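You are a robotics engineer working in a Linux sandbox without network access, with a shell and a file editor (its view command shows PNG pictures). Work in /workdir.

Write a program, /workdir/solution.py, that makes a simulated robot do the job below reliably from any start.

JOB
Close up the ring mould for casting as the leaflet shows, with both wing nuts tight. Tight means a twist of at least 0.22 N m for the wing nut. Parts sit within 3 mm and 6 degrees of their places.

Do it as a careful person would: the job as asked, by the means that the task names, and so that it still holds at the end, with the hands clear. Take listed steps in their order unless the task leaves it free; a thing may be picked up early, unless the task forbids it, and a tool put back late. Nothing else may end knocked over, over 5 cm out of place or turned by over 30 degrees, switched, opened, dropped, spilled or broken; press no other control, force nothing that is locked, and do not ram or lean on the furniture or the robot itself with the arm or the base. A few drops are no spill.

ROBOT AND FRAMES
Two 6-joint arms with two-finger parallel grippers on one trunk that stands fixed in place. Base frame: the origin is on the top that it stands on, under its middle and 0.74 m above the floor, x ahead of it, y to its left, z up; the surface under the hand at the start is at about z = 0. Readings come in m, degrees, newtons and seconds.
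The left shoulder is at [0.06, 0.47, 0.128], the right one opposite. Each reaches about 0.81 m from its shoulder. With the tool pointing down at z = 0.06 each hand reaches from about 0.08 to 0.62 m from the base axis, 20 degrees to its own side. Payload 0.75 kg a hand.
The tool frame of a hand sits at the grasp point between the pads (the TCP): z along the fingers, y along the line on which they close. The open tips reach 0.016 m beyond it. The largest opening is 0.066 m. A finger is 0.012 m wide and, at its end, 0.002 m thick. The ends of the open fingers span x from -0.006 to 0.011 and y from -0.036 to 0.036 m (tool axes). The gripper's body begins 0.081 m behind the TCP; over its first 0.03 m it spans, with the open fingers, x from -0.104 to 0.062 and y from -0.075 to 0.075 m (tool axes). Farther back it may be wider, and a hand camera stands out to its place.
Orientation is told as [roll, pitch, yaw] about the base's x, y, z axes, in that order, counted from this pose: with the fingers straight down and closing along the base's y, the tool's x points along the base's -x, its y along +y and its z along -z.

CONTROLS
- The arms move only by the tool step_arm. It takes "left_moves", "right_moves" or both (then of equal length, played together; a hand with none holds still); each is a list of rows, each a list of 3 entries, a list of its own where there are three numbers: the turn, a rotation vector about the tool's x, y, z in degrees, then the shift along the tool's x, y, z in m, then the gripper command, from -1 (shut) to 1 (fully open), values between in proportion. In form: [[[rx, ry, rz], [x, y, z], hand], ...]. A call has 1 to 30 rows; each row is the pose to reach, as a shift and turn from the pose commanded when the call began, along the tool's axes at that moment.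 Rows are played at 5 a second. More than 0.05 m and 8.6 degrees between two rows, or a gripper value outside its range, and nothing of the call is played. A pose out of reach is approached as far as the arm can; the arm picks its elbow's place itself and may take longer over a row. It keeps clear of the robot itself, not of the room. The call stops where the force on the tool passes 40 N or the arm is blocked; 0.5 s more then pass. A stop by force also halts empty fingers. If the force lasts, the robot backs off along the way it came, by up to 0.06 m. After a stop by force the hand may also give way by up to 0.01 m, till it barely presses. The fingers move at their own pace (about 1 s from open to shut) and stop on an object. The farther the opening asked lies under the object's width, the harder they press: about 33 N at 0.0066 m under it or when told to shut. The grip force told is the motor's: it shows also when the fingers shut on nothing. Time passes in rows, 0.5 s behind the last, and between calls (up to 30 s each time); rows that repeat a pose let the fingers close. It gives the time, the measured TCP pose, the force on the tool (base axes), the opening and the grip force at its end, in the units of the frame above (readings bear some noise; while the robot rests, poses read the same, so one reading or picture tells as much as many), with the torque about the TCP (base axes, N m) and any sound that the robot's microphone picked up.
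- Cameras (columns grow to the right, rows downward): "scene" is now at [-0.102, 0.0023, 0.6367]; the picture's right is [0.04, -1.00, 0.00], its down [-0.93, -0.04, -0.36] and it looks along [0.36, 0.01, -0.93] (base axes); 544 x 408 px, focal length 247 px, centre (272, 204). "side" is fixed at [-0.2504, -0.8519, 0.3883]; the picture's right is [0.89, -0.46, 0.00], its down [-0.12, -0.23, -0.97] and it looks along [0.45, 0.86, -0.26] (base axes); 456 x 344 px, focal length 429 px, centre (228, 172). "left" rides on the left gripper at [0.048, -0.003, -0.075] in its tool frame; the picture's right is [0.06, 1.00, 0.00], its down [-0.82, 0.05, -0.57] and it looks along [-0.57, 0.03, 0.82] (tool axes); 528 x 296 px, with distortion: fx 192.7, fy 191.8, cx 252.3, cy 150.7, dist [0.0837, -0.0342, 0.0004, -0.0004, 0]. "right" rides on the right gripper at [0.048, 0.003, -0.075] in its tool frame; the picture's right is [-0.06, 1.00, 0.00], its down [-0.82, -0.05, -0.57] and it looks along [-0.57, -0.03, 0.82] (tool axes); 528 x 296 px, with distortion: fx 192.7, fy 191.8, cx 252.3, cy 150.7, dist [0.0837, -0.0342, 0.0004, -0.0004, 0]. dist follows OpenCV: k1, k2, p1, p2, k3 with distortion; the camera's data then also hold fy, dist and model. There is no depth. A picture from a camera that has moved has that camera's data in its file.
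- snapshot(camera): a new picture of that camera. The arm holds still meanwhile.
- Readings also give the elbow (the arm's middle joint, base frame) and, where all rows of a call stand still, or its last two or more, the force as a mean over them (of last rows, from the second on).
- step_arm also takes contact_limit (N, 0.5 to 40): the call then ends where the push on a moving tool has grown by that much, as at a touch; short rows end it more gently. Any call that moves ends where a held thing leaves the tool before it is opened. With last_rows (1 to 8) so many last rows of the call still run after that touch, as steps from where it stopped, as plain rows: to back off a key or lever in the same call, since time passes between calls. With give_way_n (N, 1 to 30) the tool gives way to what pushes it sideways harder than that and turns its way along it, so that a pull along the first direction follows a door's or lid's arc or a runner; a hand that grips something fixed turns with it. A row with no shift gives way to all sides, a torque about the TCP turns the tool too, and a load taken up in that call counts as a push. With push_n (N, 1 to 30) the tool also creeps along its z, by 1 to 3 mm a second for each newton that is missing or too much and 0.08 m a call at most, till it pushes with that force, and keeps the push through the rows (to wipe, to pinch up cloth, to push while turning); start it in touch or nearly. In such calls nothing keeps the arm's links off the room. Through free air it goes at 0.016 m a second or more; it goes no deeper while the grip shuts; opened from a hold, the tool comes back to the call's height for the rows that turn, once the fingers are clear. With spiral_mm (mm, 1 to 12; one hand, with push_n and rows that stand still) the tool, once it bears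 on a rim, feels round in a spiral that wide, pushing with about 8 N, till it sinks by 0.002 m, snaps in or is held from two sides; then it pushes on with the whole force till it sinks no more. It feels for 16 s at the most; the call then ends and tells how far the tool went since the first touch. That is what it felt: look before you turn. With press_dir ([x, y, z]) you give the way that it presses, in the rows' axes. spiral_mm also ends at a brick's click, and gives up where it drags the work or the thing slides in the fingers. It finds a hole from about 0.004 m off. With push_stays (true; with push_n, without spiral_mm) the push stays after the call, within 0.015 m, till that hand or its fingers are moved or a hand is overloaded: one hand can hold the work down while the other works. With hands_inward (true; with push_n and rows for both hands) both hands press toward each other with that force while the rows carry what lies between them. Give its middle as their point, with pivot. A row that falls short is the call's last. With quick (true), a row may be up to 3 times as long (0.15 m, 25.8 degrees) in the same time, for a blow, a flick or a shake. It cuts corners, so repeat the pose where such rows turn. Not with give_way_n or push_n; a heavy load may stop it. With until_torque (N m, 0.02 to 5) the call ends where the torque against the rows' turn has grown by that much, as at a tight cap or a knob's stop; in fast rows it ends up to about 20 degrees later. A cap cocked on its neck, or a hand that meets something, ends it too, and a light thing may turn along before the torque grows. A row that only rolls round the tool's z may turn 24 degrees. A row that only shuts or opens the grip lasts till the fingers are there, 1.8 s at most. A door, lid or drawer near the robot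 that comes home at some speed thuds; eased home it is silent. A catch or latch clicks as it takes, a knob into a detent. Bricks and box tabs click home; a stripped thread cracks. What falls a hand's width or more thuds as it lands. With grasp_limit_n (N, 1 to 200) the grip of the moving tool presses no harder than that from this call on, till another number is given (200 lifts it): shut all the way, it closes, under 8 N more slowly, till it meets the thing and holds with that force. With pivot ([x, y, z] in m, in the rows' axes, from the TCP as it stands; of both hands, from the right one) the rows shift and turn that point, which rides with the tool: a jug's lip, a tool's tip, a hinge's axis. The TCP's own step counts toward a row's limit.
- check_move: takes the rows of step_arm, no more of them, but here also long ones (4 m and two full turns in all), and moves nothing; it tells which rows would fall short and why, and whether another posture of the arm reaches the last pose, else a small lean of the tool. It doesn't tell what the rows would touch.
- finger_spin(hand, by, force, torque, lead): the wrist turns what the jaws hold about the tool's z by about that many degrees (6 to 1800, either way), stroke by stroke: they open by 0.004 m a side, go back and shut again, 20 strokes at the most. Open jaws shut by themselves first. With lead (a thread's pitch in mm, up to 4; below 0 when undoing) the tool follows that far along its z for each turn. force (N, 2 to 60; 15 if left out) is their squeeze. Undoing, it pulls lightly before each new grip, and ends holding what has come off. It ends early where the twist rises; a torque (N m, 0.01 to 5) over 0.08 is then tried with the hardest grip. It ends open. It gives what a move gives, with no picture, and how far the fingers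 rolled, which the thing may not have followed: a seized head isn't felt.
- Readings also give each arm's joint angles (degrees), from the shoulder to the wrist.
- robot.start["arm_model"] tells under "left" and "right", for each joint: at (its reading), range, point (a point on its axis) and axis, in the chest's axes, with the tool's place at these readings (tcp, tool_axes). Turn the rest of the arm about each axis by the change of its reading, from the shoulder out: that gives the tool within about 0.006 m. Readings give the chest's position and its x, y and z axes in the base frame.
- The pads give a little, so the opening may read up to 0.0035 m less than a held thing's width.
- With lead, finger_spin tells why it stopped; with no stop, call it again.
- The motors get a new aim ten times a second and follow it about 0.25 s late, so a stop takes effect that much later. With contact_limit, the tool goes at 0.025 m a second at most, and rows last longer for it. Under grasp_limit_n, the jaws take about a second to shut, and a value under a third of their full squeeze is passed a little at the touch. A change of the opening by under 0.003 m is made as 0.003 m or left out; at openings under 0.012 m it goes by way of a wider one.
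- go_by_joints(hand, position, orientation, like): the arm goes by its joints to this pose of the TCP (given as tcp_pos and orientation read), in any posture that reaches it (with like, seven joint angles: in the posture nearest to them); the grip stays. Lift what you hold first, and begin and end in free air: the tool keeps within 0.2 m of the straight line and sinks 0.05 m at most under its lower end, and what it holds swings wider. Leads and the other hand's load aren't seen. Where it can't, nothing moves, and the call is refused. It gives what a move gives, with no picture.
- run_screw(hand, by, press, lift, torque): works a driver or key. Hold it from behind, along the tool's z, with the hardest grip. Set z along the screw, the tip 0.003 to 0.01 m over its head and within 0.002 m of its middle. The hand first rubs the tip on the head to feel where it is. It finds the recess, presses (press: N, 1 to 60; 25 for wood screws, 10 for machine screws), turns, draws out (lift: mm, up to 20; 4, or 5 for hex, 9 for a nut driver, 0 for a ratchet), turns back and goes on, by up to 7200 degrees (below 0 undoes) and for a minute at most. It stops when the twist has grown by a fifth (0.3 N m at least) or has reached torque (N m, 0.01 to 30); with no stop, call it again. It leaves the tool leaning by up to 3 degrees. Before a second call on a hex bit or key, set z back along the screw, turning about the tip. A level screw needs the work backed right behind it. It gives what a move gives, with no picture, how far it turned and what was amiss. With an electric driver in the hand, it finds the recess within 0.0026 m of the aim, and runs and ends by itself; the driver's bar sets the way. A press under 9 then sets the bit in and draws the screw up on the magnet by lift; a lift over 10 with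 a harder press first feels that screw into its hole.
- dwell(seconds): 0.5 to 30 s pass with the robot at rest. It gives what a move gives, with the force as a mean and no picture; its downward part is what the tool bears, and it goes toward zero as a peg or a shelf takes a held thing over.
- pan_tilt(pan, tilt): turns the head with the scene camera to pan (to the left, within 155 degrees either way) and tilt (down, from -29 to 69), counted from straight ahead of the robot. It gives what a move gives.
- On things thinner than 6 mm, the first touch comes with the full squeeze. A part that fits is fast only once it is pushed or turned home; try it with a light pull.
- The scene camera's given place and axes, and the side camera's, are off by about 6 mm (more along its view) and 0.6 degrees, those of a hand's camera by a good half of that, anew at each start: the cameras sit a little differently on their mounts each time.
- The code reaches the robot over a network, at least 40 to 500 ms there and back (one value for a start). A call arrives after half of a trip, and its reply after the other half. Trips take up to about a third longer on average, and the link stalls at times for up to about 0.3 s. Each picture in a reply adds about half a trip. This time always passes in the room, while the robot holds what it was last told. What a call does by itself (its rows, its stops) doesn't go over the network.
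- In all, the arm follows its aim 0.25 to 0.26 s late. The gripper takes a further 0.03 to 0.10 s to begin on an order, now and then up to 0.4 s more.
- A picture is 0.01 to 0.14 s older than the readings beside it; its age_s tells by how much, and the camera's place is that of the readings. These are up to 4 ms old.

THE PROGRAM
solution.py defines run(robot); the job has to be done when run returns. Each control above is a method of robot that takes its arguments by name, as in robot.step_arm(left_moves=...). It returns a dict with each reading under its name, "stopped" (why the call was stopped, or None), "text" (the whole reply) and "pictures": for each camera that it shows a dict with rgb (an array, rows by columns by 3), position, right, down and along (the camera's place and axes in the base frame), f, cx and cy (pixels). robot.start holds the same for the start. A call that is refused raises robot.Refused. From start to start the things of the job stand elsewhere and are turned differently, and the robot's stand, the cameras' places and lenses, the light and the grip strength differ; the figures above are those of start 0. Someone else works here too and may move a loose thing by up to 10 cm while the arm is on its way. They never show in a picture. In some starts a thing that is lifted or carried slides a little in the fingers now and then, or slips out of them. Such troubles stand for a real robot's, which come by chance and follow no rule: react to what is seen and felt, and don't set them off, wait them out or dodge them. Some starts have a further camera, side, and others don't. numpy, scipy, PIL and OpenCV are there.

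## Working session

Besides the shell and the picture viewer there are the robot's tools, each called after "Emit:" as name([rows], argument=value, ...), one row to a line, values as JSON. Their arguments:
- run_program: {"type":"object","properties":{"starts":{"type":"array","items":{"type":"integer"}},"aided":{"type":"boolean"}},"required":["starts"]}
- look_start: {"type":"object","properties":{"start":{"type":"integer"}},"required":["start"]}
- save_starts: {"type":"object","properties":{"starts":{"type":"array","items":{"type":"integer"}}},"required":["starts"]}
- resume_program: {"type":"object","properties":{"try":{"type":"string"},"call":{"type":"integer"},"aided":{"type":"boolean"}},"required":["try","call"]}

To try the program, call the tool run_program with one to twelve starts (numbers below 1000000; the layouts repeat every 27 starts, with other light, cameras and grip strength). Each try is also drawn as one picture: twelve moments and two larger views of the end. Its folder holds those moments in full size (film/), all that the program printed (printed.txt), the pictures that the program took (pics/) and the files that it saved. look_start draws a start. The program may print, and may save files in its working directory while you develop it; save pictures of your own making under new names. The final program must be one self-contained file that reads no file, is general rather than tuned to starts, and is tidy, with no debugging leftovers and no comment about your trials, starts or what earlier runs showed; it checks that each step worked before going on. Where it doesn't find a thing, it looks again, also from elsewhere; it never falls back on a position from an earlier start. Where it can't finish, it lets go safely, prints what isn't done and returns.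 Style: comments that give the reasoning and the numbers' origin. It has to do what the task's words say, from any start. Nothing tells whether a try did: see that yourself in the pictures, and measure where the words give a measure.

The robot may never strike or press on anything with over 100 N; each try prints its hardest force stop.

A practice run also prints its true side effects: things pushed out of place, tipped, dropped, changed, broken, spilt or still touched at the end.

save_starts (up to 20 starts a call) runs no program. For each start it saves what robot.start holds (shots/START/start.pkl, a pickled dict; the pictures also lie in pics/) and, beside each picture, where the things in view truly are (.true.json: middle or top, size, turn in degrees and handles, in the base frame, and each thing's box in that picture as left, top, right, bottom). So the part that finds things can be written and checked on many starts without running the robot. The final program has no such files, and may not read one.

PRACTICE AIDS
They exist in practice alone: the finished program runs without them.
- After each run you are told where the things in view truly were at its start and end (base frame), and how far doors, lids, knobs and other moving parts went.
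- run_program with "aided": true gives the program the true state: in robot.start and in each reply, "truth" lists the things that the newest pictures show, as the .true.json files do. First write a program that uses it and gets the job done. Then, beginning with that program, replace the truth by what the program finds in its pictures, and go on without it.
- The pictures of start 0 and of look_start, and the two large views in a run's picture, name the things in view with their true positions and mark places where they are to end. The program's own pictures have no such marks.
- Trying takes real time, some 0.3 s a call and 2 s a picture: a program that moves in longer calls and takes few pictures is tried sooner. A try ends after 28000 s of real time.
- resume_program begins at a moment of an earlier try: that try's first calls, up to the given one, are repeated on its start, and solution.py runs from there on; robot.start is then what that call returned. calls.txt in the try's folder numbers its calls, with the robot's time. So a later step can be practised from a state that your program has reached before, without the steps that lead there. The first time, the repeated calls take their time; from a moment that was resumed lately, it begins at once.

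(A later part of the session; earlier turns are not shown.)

```bash
cd /workdir && cat src/75_planning.py src/80_job.py
```

```text
# ---------------------------------------------------------------- which hand takes what, and how


class Seat(NamedTuple):
    frame: np.ndarray  # of the part when it is home
    depth: float  # how far above that it meets the seat's rim; 0 for a place on the table


class Plan(NamedTuple):
    mark: float
    arm: Arm
    grip: Grip
    opening: float
    thing: Thing
    like: np.ndarray  # which of the thing's like poses the grip is counted in
    seat: Seat


BACK = shift(z=-45 * MM)  # from a grip to where the hand looks at it; the tips then clear the tallest part
HOVER = 15 * MM  # a carried part halts so far above its seat's rim
RELEASE = 8 * MM  # the fingers open by so much to let go
SPOTS = lattice(np.arange(0.02, 0.37, 0.02), around(0.34, 0.02))  # where a part may be put down


def off_the_table(tools):
    """The tool poses, raised by up to 2 mm where the finger tips would scrape the table."""
    raised = np.array(tools)
    raised[:, 2, 3] += np.clip(0.5 * MM - lowest(raised, hand_points(10 * MM)), 0, 2 * MM)
    return raised


def places_at(spots, rest):
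    """The ways to turn a part that has this rest at these spots on the table."""
    return [Seat(spot @ turn(Z, yaw) @ rest.frame, 0) for spot in spots for yaw in range(0, 360, 30)]


def best_seat(arm, hold, width, seats, solids):
    """The seat at which a hand that holds a part so has the most room, and its mark."""
    tools = np.array([shift(z=2 * MM) @ seat.frame @ inverse(hold) for seat in seats])
    lifts = np.array([shift(z=seat.depth + HOVER) for seat in seats])
    marks = comfort(arm, tools, lifts @ tools, width + RELEASE, solids)
    return seats[marks.argmax()], marks.max()


class Planner(Bench):
    """Chooses the arm and the grip that suit both the place where a part lies and the one where it goes."""

    def __init__(self, robot):
        super().__init__(robot)
        self.failed = []  # the plans that went wrong since the last part was fitted

    def plan(self, things, seats):
        """The arm, the grip, the thing and the seat that leave the most room, or None."""
        kind, best = things[0].kind, None
        around_seats = self.obstacles(things[0] if len(things) == 1 else None)
        for grip, arm in itertools.product([grip for grip in kind.grips if grip.seats or not seats[0].depth], self.arms):
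            if best and best.mark > -4.5 - grip.cost:  # no pair of poses is more comfortable than that
                break
            seat, seat_mark = best_seat(arm, inverse(grip.tool), grip.width, seats, around_seats)
            if seat_mark == -np.inf:
                continue
            seat_mark -= 4 * sum(plan.arm is arm and plan.grip is grip for plan in self.failed)
            # Fingers that open wide forgive more, but need more room.
            for thing, (play, cost) in itertools.product(things, ((14 * MM, 0), (8 * MM, 2))):
                tools = off_the_table(thing.frame @ kind.likes @ grip.tool)
                picks = comfort(arm, tools, tools @ BACK, grip.width + play, self.obstacles(thing))
                mark = picks.max() + seat_mark - grip.cost - cost
                if mark > (best.mark if best else -np.inf):
                    best = Plan(mark, arm, grip, grip.width + play, thing, kind.likes[picks.argmax()], seat)
        return best

    def free_spots(self, kind, but=None):
        """Places on the table that have room for such a part and for the fingers, the best first."""
        spots = np.array([shift(x, y) for x, y in SPOTS])
        room = clearance(spots, np.zeros((1, 3)), self.obstacles(but), 1.0) - kind.rests[0].size / 2
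        # More than 45 mm is of no use; near the mould both arms reach best.
        marks = np.minimum(room, 0.045) - 0.1 * norm(SPOTS - self.mould[:2, 3], axis=1)
        chosen = []
        for index in np.argsort(-marks):
            if room[index] > 0.02 and all(norm(spots[index] - other) > 0.05 for other in chosen):
                chosen.append(spots[index])
        return chosen[:12]

    def stopover(self, thing, seats):
        """A plan that puts the thing down where a hand can take it on to a seat, or None. It is the best of four."""
        kind, found = thing.kind, []
        for spot, rest in itertools.product(self.free_spots(kind, thing), dict.fromkeys([kind.rests[0], thing.rest])):
            places = places_at([spot], rest)
            if len(found) == 4 or not self.plan([thing], places):
                continue
            onward = [self.plan([Thing(kind, place.frame, rest)], seats) for place in places]
            marks = np.array([plan.mark if plan else -np.inf for plan in onward])
            places = [place for place, mark in zip(places, marks) if mark > marks.max() - 2]
            if places and (plan := self.plan([thing], places)):
                found.append(plan._replace(mark=plan.mark + marks.max()))
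        return max(found, key=lambda plan: plan.mark, default=None)

    def clearing(self, thing):
        """A plan that takes away a neighbour that crowds the thing, or None."""
        for other in sorted(self.loose, key=lambda other: norm(other.middle - thing.middle)):
            gap = min(solid.distance(thing.middle) for solid in other.solids)
            spots = [spot for spot in self.free_spots(other.kind) if norm(spot[:3, 3] - thing.middle) > 0.12]
            if other is not thing and gap < 0.07 and spots:
                if plan := self.plan([other], places_at(spots[:4], other.rest)):
                    return plan
        return None

    def choose(self, kind, seats):
        """The next move that brings a part of this kind nearer to one of these seats."""
        things = [thing for thing in self.loose if thing.kind is kind]
        if not things:
            raise Hitch(f"no {kind.name} was found")
        spun = [seat._replace(frame=seat.frame @ spin) for seat in seats for spin in kind.spins]
        plans = itertools.chain([self.plan(things, spun)], (self.stopover(thing, spun) for thing in things),
                                map(self.clearing, things))
        plan = next(filter(None, plans), None)
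        if plan is None:
            raise Hitch(f"no hand can take a {kind.name} to its seat")
        return plan


# ---------------------------------------------------------------- taking parts to their seats


class Step(NamedTuple):
    kind: Kind
    places: list  # on the mould (mm)
    rim: float  # the height of the part's foot above the lower half's top face as it meets the seat (mm)
    home: float  # and when it is home
    proof: float  # a close picture's score lies above this with the part in the seat, and below it without


# The leaflet's order. A nut counts as home when it stands on the first turn of its thread.
STEPS = [Step(PIN, DOWEL_HOLES, 0, -12, 0.42), Step(CORE, POCKETS, -2.7, -12, 0.85), Step(UPPER_HALF, [(0, 0)], 24.5, 0, 0.85),
         Step(BUSH, [(0, 0)], 34, 20, 0.85), Step(WASHER, STUDS, 24.5, 13, 0.85), Step(NUT, STUDS, 26.5, 24, 0.6)]
STEP_OF = {step.kind: step for step in STEPS}

STROKE = (-90, 90)  # the last joint's angles before and after half a turn of a nut
STUD_TOP = Shape([], [circle(0, 0, 24.6, 2.95, 24)])  # the flat end inside its chamfer
# The seats' chamfers catch a part from 1 to 1.5 mm off, so these aims cover twice that.
AIMS = [shift(x * MM, y * MM) for x, y in ((0, 0), (0, 0), (1.3, 0), (-1.3, 0), (0, 1.3), (0, -1.3))]


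class Fitter(Planner):
    """Picks parts up and puts them down, and checks each move by its readings and pictures."""

    def __init__(self, robot):
        super().__init__(robot)
        self.last_place = np.zeros(3)  # where to look first for something that is missing
        self.carrier = None  # the arm that holds `held`

    # ---- picking up

    def find_again(self, arm, thing):
        """The thing as a close picture shows it, which also shows whether its neighbours are still the same."""
        view = arm.look()
        self.look_afresh()
        self.take_in(arm, view)
        again = [other for other in self.loose if other.rest is thing.rest and norm(other.middle - thing.middle) < 0.01]
        if again:
            doubt = leeway(0.05, 4 if len(thing.rest.yaws) > 1 else 0.01, 3, 0.3) + arm.doubt_at(view, thing.spot)
            fit = close_fit(view, again[0], doubt, self.obstacles(again[0]))
            if fit.share > 0.4:
                # Of the poses that look the same, the one that the plan was made for.
                again[0].frame = min(fit.frame @ thing.kind.likes, key=lambda f: norm(gap_between(thing.frame, f)[:3]))
                return again[0]
            self.loose.remove(again[0])
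        raise Hitch(f"the {thing.kind.name} isn't where it was")

    def reach_in(self, arm, tool):
        """Brings the open fingers to their grip in short steps, and tells whether nothing stood in their way."""
        for back in (30, 22, 14, 7, 0):
            goal = tool @ shift(z=-back * MM)
            stopped = arm.move(goal, 0.006, rest=1)
            if stopped or (goal[:3, 3] - arm.tool[:3, 3]) @ tool[:3, 2] > 4 * MM:
                return False
        return True

    def pick(self, plan):
        arm, kind = plan.arm, plan.thing.kind
        self.last_place = plan.thing.middle
        arm.opening = plan.opening
        self.go(arm, plan.thing.frame @ plan.like @ plan.grip.tool @ BACK)
        thing = self.find_again(arm, plan.thing)
        # The picture shows where the thing is; that it lies level is better known than seen.
        spot = thing.frame @ plan.like
        lying = plan.thing.frame @ plan.like
        level = nudged(lying, gap_between(lying, spot) * [0, 0, 1, 1, 1, 0])
        tools = off_the_table([level @ plan.grip.tool])
        if comfort(arm, tools, tools @ BACK, plan.opening, self.obstacles(thing))[0] == -np.inf:
            self.failed.append(plan)
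            raise Hitch(f"there is no room for the fingers at the {kind.name}")
        tool = spot @ inverse(level) @ tools[0]
        # The pads give, so that the opening reads up to 3.5 mm less than the part's width.
        gripped = self.reach_in(arm, tool) and -4 * MM < arm.set_opening(0) - plan.grip.width < 2 * MM
        self.loose.remove(thing)
        self.look_afresh()
        if not gripped:
            arm.set_opening(plan.opening)
            arm.move(tool @ BACK, 0.01)
            self.failed.append(plan)
            raise Hitch(f"the fingers missed the {kind.name}")
        # The fingers have pushed the part to their middle.
        hold = inverse(arm.tool) @ spot
        hold[1, 3] -= carry(hold @ plan.grip.tool, PAD[:3, 3])[1]
        self.held, self.carrier = Thing(kind, hold), arm
        arm.move(shift(z=0.04) @ arm.tool, 0.01)
        self.check_hold(arm)

    def check_hold(self, arm):
        """Fingers that are told to shut close on nothing once the part has left them."""
        if arm.reply["stopped"]:
            arm.take_aim()
            arm.set_opening(0)
        if arm.width < 3 * MM:
            kind, self.held, self.last_place = self.held.kind, None, arm.tool[:3, 3]
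            raise Hitch(f"the {kind.name} slipped out of the fingers")

    def measure_hold(self, arm, view):
        """Corrects the held part's pose in the hand: its weight may have drawn it down, or its seat pushed it up."""
        kind, hold = self.held.kind, self.held.frame
        slides = np.arange(-12, 10.1, 0.25) * MM
        holds = inverse(arm.tool) @ np.array([shift(z=slide) for slide in slides]) @ arm.tool @ hold
        edges = kind.shape.seen_from(carry(inverse(hold), arm.lens[:3, 3]))
        # Chamfers give a second edge beside the true one, so a long slide has to fit clearly better.
        hold = holds[np.argmax(view.rate(inverse(arm.lens) @ holds, edges) - 0.05 * (np.abs(slides) > 2 * MM))]
        if kind is UPPER_HALF:  # it is long enough to show how it is turned, too
            across = adjoint(inverse(hold) @ PAD)
            doubt = across @ np.diag(np.r_[np.radians([0.7, 1.5, 0.7]), np.array([0.7, 0.3, 0.7]) * MM] ** 2) @ across.T
            hold = locate(view, arm.lens, kind.shape, hold, doubt, trials_near(hold, doubt, 200)).frame
        self.held.frame = hold

    # ---- putting down

    def above(self, seat, height):
        """The tool's pose that has the held part so high above its seat."""
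        return shift(z=height) @ seat.frame @ inverse(self.held.frame)

    def offset(self, arm, seat):
        """From the seat to the held part's foot."""
        return (arm.tool @ self.held.frame)[:3, 3] - seat.frame[:3, 3]

    def aim_at_stud(self, arm, seat):
        """The seat moved to where the stud shows. The upper half, which the arm goes by now, has play on its pins."""
        self.go(arm, self.above(seat, seat.depth + 0.05))
        view = self.sight_mould(arm)
        stud = pose([*seat.frame[:2, 3], self.mould[2, 3]])
        trials = [shift(x, y) @ stud for x, y in lattice(*[around(1.2 * MM, 0.2 * MM)] * 2)]
        fit = locate(view, view.camera, STUD_TOP, stud, leeway(0.01, 0.01, 0.6, 0.01), trials, spread=1,
                     hiders=[solid.moved(arm.tool) for solid in self.held.solids])
        gap = fit.frame[:2, 3] - stud[:2, 3]
        return seat._replace(frame=shift(*gap) @ seat.frame) if fit.share > 0.55 and norm(gap) < 1.6 * MM else seat

    def line_up(self, arm, seat):
        """Brings the part down to just above the rim. The joints trail the same in steps of the same way."""
        for attempt in range(3):
            for height in (HOVER / MM, 9, 5, 2)[not attempt:]:
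                arm.move(self.above(seat, seat.depth + height * MM), 0.004, rest=1)
            if norm(self.offset(arm, seat)[:2]) < 0.8 * MM:
                return

    def lower(self, arm, seat):
        """Lets the part sink in small steps, and tells whether it got home.

        The arm is a spring of about 2 N a mm, and parts slide in the fingers from 10 N on: so the
        command never gets more than 4.5 mm ahead. The picture shows a slide that happened all the same.
        """
        for height in np.linspace(seat.depth, -1.5 * MM, int(seat.depth / (2 * MM)) + 2):
            arm.sink(self.above(seat, height), free=False)
            self.check_hold(arm)
            if self.offset(arm, seat)[2] - height > 2.5 * MM:
                break
        self.measure_hold(arm, arm.look())
        return self.offset(arm, seat)[2] < 3 * MM

    def insert(self, arm, seat):
        """Gets the held part home, aiming a little to each side in turn if the rim stops it. Returns its place."""
        for aim in AIMS:
            self.check_hold(arm)
            self.measure_hold(arm, self.sight_mould(arm))
            aimed = seat._replace(frame=aim @ seat.frame)
            self.line_up(arm, aimed)
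            if self.lower(arm, aimed) and (self.held.kind is not NUT or self.start_thread(arm, aimed)):
                return seat._replace(frame=pose(seat.frame[:3, 3], turn(Z, heading(arm.tool @ self.held.frame))[:3, :3]))
            arm.move(self.above(seat, seat.depth + HOVER), 0.004, free=False)
        raise Hitch(f"the {self.held.kind.name} doesn't go into its seat")

    def start_thread(self, arm, seat):
        """Gives the nut half a turn, and tells whether the thread then holds it against a light pull."""
        arm.roll(180, until_torque=0.3)
        rolled = arm.tool
        arm.move(shift(z=5 * MM) @ rolled, free=False)
        self.check_hold(arm)
        self.measure_hold(arm, arm.look())
        holds = self.offset(arm, seat)[2] < 2 * MM
        if holds:
            arm.move(rolled, free=False)
        return holds

    def let_go(self, arm):
        arm.move(arm.tool, rest=1, free=False)  # takes the strain out of the arm, which would jerk the part
        arm.set_opening(min(arm.width + RELEASE, WIDEST))
        self.held = None
        arm.move(arm.tool @ BACK, 0.008)

    def fit(self, arm, seat):
        """Puts the held part into its seat on the mould."""
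        kind = self.held.kind
        if kind is WASHER:
            seat = self.aim_at_stud(arm, seat)
        if kind is NUT:  # any turn will do for it, so the wrist takes the one from which it can roll on
            spin = heading(rolled_to(arm, self.above(seat, 0), STROKE[0]) @ self.held.frame)
            seat = seat._replace(frame=pose(seat.frame[:3, 3]) @ turn(Z, spin))
        self.go(arm, self.above(seat, seat.depth + HOVER))
        home = self.insert(arm, seat)
        self.let_go(arm)
        self.last_place, self.failed = seat.frame[:3, 3], []
        self.fitted.append(Thing(kind, home.frame if kind is NUT else seat.frame))
        if not self.check_seat(arm, self.fitted[-1]):
            self.fitted.pop()
            raise Hitch(f"the {kind.name} doesn't show in its seat")

    def set_down(self, arm, seat):
        """Puts the held part on the table."""
        kind = self.held.kind
        self.go(arm, self.above(seat, HOVER))
        self.check_hold(arm)
        self.measure_hold(arm, arm.look())
        self.line_up(arm, seat)
        self.lower(arm, seat)
        self.let_go(arm)
        rest = min(kind.rests, key=lambda rest: abs(abs(rest.frame[2, :3] @ seat.frame[2, :3]) - 1))
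        self.loose.append(Thing(kind, seat.frame, rest))
        self.look_afresh()

    def fit_of(self, arm, thing, doubt):
        """How a fitted part shows in a new picture."""
        view = self.sight_mould(arm)
        hiders = LOWER_HALF.moved(self.mould).solids + solids_of([other for other in self.fitted if other is not thing])
        return locate(view, view.camera, thing.kind.shape, thing.frame, doubt, trials_near(thing.frame, doubt, 200),
                      spread=1, hiders=hiders)

    def check_seat(self, arm, thing):
        """Whether the part shows in its seat, if need be from another side."""
        for spin in (0, 70, -70):
            if spin:
                arm.opening = WIDEST
                self.go(arm, rolled_to(arm, hand_pose(thing.middle + 0.07 * Z), spin))
            fit = self.fit_of(arm, thing, leeway(0.5, 4 if thing.kind is NUT else 1, 0.5, 0.7))
            if fit.share + fit.mark > STEP_OF[thing.kind].proof:
                return True
        return False
```

```bash
cd /workdir && cat src/70_bench.py src/85_nuts.py src/90_run.py
```

```text
# ---------------------------------------------------------------- the bench


class Hitch(Exception):
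    """Something didn't work as planned."""


GROUND = lattice(np.arange(-0.08, 0.5, 0.025), np.arange(-0.55, 0.58, 0.025), [0.015])  # where a part may lie
POST_FOOT = Shape(POST, [circle(0, 0, z, 50, 40) for z in (0, 40)])
SURE = 0.7  # the mark of a part that needs no second look


def shown_ground(view, camera, hiders):
    """How well (0 to 0.9) the view's lens would show a part at each place of GROUND from this pose."""
    points = carry(inverse(camera), GROUND)
    worth = np.clip((0.42 - norm(points, axis=1)) / 0.14, 0, 0.9) * (points[:, 2] > 0.05)
    for step in (X, Y, -X, -Y):
        worth *= view.shows(view.project(points + 0.018 * step))
    shown = np.flatnonzero(worth)
    for solid in hiders:
        worth[shown[solid.hides(GROUND[shown], camera[:3, 3], 5 * MM)]] = 0
    return worth


def near(place, reach):
    """For each place of GROUND a weight that falls off with the distance from this place."""
    return np.exp(-0.5 * (norm(GROUND[:, :2] - place[:2], axis=1) / reach) ** 2)


class Bench:
    """What is known of the table, and the moves and looks that keep it known. One arm works at a time."""

    def __init__(self, robot):
        self.robot = robot
        self.arms = [Arm(robot, side) for side in ("right", "left")]
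        self.mould = None
        self.others, self.loose, self.fitted = [], [], []
        self.held = None  # a thing whose pose is in the frame of the working tool
        self.pictures, self.guesses, self.earlier = [], [], []
        self.vantages = []

    # ---- moving

    def fixtures(self):
        lower_half = [] if self.mould is None else LOWER_HALF.moved(self.mould).solids
        return POST + FEET + lower_half + solids_of(self.others + self.fitted)

    def obstacles(self, but=None):
        return self.fixtures() + solids_of([thing for thing in self.loose if thing is not but])

    def travel(self, arm, goal, load=None):
        points = hand_points(max(arm.opening, arm.width))
        if load:
            points = np.vstack([points, carry(load.frame, load.kind.skin)])
        path = route(arm, goal, points, self.obstacles())
        if path is None:
            raise Hitch(f"the {arm.side} arm has no free way")
        if arm.follow(path):
            arm.take_aim()
            raise Hitch(f"the {arm.side} arm was stopped on its way")
        # The robot shortens a row that it finds too tight, and counts the next call from there.
        if norm(arm.tool[:3, 3] - goal[:3, 3]) > 6 * MM:
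            arm.take_aim()
            arm.move(goal)

    def park(self, arm):
        goal = hand_pose(arm.chain.shoulder * [1, 1, 0] + [0.2, 0, 0.25])
        if norm(arm.tool[:3, 3] - goal[:3, 3]) > 0.03:
            self.travel(arm, goal)

    def go(self, arm, goal):
        for other in self.arms:
            if other is not arm:
                self.park(other)
        self.travel(arm, goal, self.held)

    # ---- getting ready

    def get_ready(self):
        for arm in self.arms:
            # Nothing is known of the table yet, so the hand is drawn toward its shoulder before it swings.
            arm.take_aim()
            foot = arm.chain.shoulder * [1, 1, 0]
            out = arm.tool[:3, 3] * [1, 1, 0] - foot
            arm.move(hand_pose(foot + 0.22 * out / norm(out) + 0.25 * Z, np.degrees(np.arctan2(out[1], out[0]))), rest=0)
            self.park(arm)
        if not any(self.overview(pan) for pan in (0, 20, -20)):
            raise Hitch("the mould's lower half wasn't found")
        for arm in self.arms:
            self.calibrate(arm)

    def overview(self, pan):
        """Finds the lower half and the other large things in a picture from the head."""
        self.robot.pan_tilt(pan=pan, tilt=69)
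        view = View(self.robot.snapshot(camera="scene")["pictures"]["scene"])
        # The camera's given pose is off by a centimetre on the table; the foot of its own post shows by how much.
        trials = [shift(x, y) for x, y in lattice(around(0.03, 0.002), around(0.03, 0.002))]
        post = locate(view, view.camera, POST_FOOT, np.eye(4), leeway(0.01, 0.01, 10, 0.1), trials, spread=1)
        if post.share > 0.45:
            view.camera = inverse(post.frame) @ view.camera
        # The lower half is bolted down square to the robot, where both arms reach it.
        ahead = shift(0.18, 0, MOULD_TOP)
        trials = [shift(x, y) @ ahead @ turn(Z, yaw) for x, y, yaw in lattice(*[around(0.1, 0.004)] * 2, around(3, 3))]
        fit = locate(view, view.camera, LOWER_HALF, ahead, leeway(0.01, 2, 50, 0.1), trials, spread=1)
        if fit.share < 0.4:
            return False
        self.mould, self.others = fit.frame, []
        colours = Colours(view, self.fixtures() + [s for arm in self.arms for s in arm_solids(arm, True)], fine=1.0)
        kinds = OTHERS + [UPPER_HALF]
        things = best_of([thing for kind in kinds for thing in colours.guesses(kind)], {kind: kind.count for kind in kinds})
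        for thing in things:
            thing.frame = close_fit(view, thing, leeway(0.01, 3, 8, 0.1)).frame
        self.others = [thing for thing in things if thing.kind in OTHERS]
        self.loose = self.earlier = [thing for thing in things if thing.kind in PARTS]
        return True

    def calibrate(self, arm):
        """Lets the arm see the mould from postures that tell its joints' errors apart."""
        side, views = np.sign(arm.chain.shoulder[1]), []
        for x, y, z, yaw, pitch in ((40, 200, 120, -90, -15), (40, 30, 130, -20, 10), (20, 0, 100, 70, 0), (0, 50, 80, -90, 0),
                                    (0, 100, 110, -45, 0), (30, -20, 100, 20, -10)):
            if len(arm.sightings) < 4:
                self.go(arm, hand_pose(self.mould[:3, 3] + np.array([x, y * side, z]) * MM, yaw * side, pitch))
                views.append(self.sight_mould(arm))
        if len(arm.sightings) < 3:
            raise Hitch(f"the {arm.side} hand's camera doesn't make out the mould")
        for view in views:
            view.camera = arm.links(view.angles)[-1] @ arm.lens
            self.take_in(arm, view)
        tools = np.array([hand_pose((x, y, 0.17), yaw)
                          for x, y, yaw in lattice(np.arange(0, 0.37, 0.06), around(0.54, 0.06), range(0, 360, 45))])
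        solids = self.fixtures()
        usable = comfort(arm, tools, tools, WIDEST, solids) > -2.6
        usable &= norm(tools[:, :2, 3] - arm.chain.shoulder[:2], axis=1) > 0.18
        self.vantages += [(arm, tool, shown_ground(views[0], tool @ arm.lens, solids)) for tool in tools[usable]]

    # ---- looking

    def sight_mould(self, arm):
        """Takes a picture, and corrects the arm's idea of its place by where the mould shows in it."""
        view = arm.look()
        halves = sum((thing.kind.shape for thing in self.fitted if thing.kind is UPPER_HALF), LOWER_HALF)
        hiders = solids_of([thing for thing in self.fitted if thing.kind is not UPPER_HALF])
        if self.held:
            hiders += [solid.moved(arm.tool) for solid in self.held.solids]
        doubt, is_new = arm.doubt_at(view, self.mould), len(arm.sightings) < 2
        trials = trials_near(self.mould, 2 * doubt, 5000 if is_new else 500)
        fit = locate(view, view.camera, halves, self.mould, doubt, trials, spread=3 if is_new else 2, hiders=hiders)
        if fit.share > 0.5:
            arm.learn(view, self.mould, fit)
        return view

    def wanted(self):
        """How many of each part ought to lie on the table."""
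        return {kind: kind.count - sum(thing.kind is kind for thing in self.fitted) for kind in PARTS}

    def look_afresh(self):
        """Forgets the pictures, since things may have been moved. What they showed still counts a little."""
        self.pictures, self.guesses, self.earlier = [], [], self.loose

    def take_in(self, arm, view):
        """Brings the list of loose parts up to date with a hand's picture."""
        robot = [solid for other in self.arms for solid in arm_solids(other, other is not arm)]
        colours, wanted = Colours(view, self.fixtures() + robot), self.wanted()
        self.pictures.append(colours)
        fresh = [thing for kind in PARTS if wanted[kind] for thing in colours.guesses(kind)]
        self.guesses = distinct([weighed(thing, self.pictures, self.loose, 0.3, 0.25) for thing in self.guesses + fresh])
        known = [weighed(thing, self.pictures, self.loose, thing.mark, 0.5) for thing in self.earlier]
        self.loose = best_of(self.guesses + known, wanted)

    def survey(self, place):
        """Looks over the table till all the parts are accounted for, first of all round this place."""
        need = 0.05 + near(place, 0.15)
        for colours in self.pictures:
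            need *= 1 - 0.7 * shown_ground(colours.view, colours.view.camera, self.fixtures())
        for _ in range(16):
            if sum(thing.mark > SURE for thing in self.loose) == sum(self.wanted().values()):
                return
            unsure = sum(near(thing.middle, 0.02) for thing in self.loose if thing.mark <= SURE)
            # A vantage near a hand counts a little more, which saves ways.
            arm, tool, worth = max(self.vantages, key=lambda v: v[2] @ (need * (1 + 10 * unsure))
                                   / (1 + norm(v[1][:3, 3] - v[0].tool[:3, 3])))
            need *= 1 - worth
            arm.opening = WIDEST
            self.go(arm, tool)
            self.take_in(arm, arm.look())


# ---------------------------------------------------------------- the whole job

PITCH = 1.25 * MM  # M8
NUT_DOWN = 17.5 * MM  # the height of a tight nut's foot above the lower half's top face
SNUG = 0.15  # N m; a free nut takes next to none, and the wrist's friction reads as 0.05
TIGHT = 0.5  # N m as read: twice what is asked, since the reading is noisy; the fingers are pried open from 0.75
CLEAR_OF_WINGS = 52 * MM  # the wings span 41 mm


class Job(Fitter):
    """Works through the leaflet."""

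    def __init__(self, robot):
        super().__init__(robot)
        self.tight = []

    def open_seats(self, step):
        seats = [Seat(self.mould @ shift(x * MM, y * MM, step.home * MM), (step.rim - step.home) * MM) for x, y in step.places]
        for thing in self.fitted:
            here = [norm(thing.frame[:2, 3] - seat.frame[:2, 3]) < 0.01 for seat in seats]
            if thing.kind is step.kind:
                seats = [seat for seat, taken in zip(seats, here) if not taken]
            elif thing.kind is WASHER:  # it has shown where its stud is
                seats = [seat._replace(frame=pose([*thing.frame[:2, 3], seat.frame[2, 3]])) if under else seat
                         for seat, under in zip(seats, here)]
        return seats

    def do(self, step):
        """One step of the leaflet. After a hitch the part is looked for and taken anew."""
        trouble = None
        for _ in range(2 * step.kind.count + 8):
            try:
                self.free_hand()
                self.survey(self.last_place)
                plan = self.choose(step.kind, self.open_seats(step))
                self.pick(plan)
                (self.fit if plan.seat.depth else self.set_down)(plan.arm, plan.seat)
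            except Hitch as hitch:
                trouble = hitch
            if not self.open_seats(step):
                return
        raise trouble or Hitch(f"no hand got a {step.kind.name} to its seat")

    def free_hand(self):
        """If a hitch has left a part in the fingers, puts it down on the table."""
        if not self.held:
            return
        arm, kind = self.carrier, self.held.kind
        self.check_hold(arm)
        for rest in kind.rests:
            places = places_at(self.free_spots(kind)[:6], rest)
            place, mark = best_seat(arm, self.held.frame, arm.width, places, self.obstacles()) if places else (None, -np.inf)
            if mark > -np.inf:
                return self.set_down(arm, place)
        raise Hitch(f"there is no place to put the {kind.name} down")

    # ---- the wing nuts

    def turning_pose(self, arm, nut):
        """The tool on the nut's axis and across the flats of its hub, in the wrist's roll that leaves most of a stroke."""
        tools = [nut.frame @ spin @ pose((TURNING.tool[2, 3] + 0.5 * MM) * Z, TURNING.tool[:3, :3]) for spin in NUT.spins]
        return min(tools, key=lambda tool: abs(np.degrees(arm.solve(tool)[5]) - STROKE[0] - 40))

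    def take_nut(self, arm, nut):
        """Looks how the nut stands on its stud, and puts the open fingers round it."""
        arm.opening = 30 * MM
        self.go(arm, self.turning_pose(arm, nut) @ BACK)
        fit = self.fit_of(arm, nut, leeway(0.3, 10, 0.3, 1))
        if fit.share + fit.mark < STEP_OF[NUT].proof:
            raise Hitch("a wing nut doesn't show on its stud")
        nut.frame = pose([*nut.frame[:2, 3], fit.frame[2, 3]]) @ turn(Z, heading(fit.frame))
        if not self.reach_in(arm, self.turning_pose(arm, nut)):
            arm.move(arm.tool @ BACK, 0.008)
            raise Hitch("the fingers don't get round a wing nut")

    def turn_nut(self, arm, nut, degrees, **options):
        """Rolls the wrist, and keeps track of the nut that goes with it."""
        before = arm.angles[5]
        stopped = arm.roll(degrees, **options)
        turned = np.degrees(arm.angles[5] - before)
        nut.frame = nut.frame @ turn(Z, -turned)
        nut.frame[2, 3] = max(nut.frame[2, 3] - PITCH * turned / 360, self.mould[2, 3] + NUT_DOWN)
        return stopped

    def run_down(self, arm, nut):
        """Turns the nut in half turns till it meets the washer. The thread has five and a half turns."""
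        for _ in range(16):
            # The strokes shake the joints loose from their friction, so the command allows for the sag alone.
            arm.command([arm.aim_for(arm.solve(self.turning_pose(arm, nut)))])
            if abs(arm.set_opening(0) - TURNING.width) > 3 * MM:
                return False
            if self.turn_nut(arm, nut, STROKE[1] - np.degrees(arm.angles[5]), pace=15, until_torque=SNUG):
                return True
            arm.set_opening(CLEAR_OF_WINGS)
            arm.roll(STROKE[0] - STROKE[1])
        return False

    def draw_tight(self, arm, nut):
        """Goes on in small steps till the twist is there; it grows by about 0.02 N m a degree."""
        for _ in range(16):
            self.turn_nut(arm, nut, 4)
            if arm.reads("torque")[2] > TIGHT:
                return True
        return False

    def tighten(self, nut):
        arm = max(self.arms, key=lambda arm: arm.chain.room(arm.solve(self.turning_pose(arm, nut) @ BACK)))
        for _ in range(4):
            try:
                self.take_nut(arm, nut)
            except Hitch:
                continue
            is_tight = self.run_down(arm, nut) and self.draw_tight(arm, nut)
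            arm.set_opening(CLEAR_OF_WINGS)
            arm.move(arm.tool @ BACK, 0.008)
            arm.take_aim()
            # A nut that jams on its way down gives the same twist, but stands too high.
            fit = self.fit_of(arm, nut, leeway(0.3, 10, 0.3, 1))
            if is_tight and fit.frame[2, 3] < self.mould[2, 3] + NUT_DOWN + 2 * MM:
                self.tight.append(nut)
                return
        raise Hitch("a wing nut doesn't get tight")

    # ---- from start to end

    def work(self):
        self.get_ready()
        self.last_place = self.mould[:3, 3]
        for step in STEPS:
            self.do(step)
        for nut in self.fitted[-NUT.count:]:
            self.tighten(nut)

    def clear_away(self):
        """Leaves the hands empty and away from the work."""
        self.free_hand()
        for arm in self.arms:
            self.park(arm)

    def not_done(self):
        missing = [f"{count} x {kind.name} not fitted" for kind, count in self.wanted().items() if count]
        return missing + [f"{NUT.count - len(self.tight)} x wing nut not tight"] * (len(self.tight) < NUT.count)


def run(robot):
    job = Job(robot)
    for stage in (job.work, job.clear_away):
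        try:
            stage()
        except (Hitch, robot.Refused) as trouble:
            print(f"Stopped: {trouble}.")
    print("Not done: " + ", ".join(job.not_done()) + "." if job.not_done() else "The mould is closed and both wing nuts are tight.")
```

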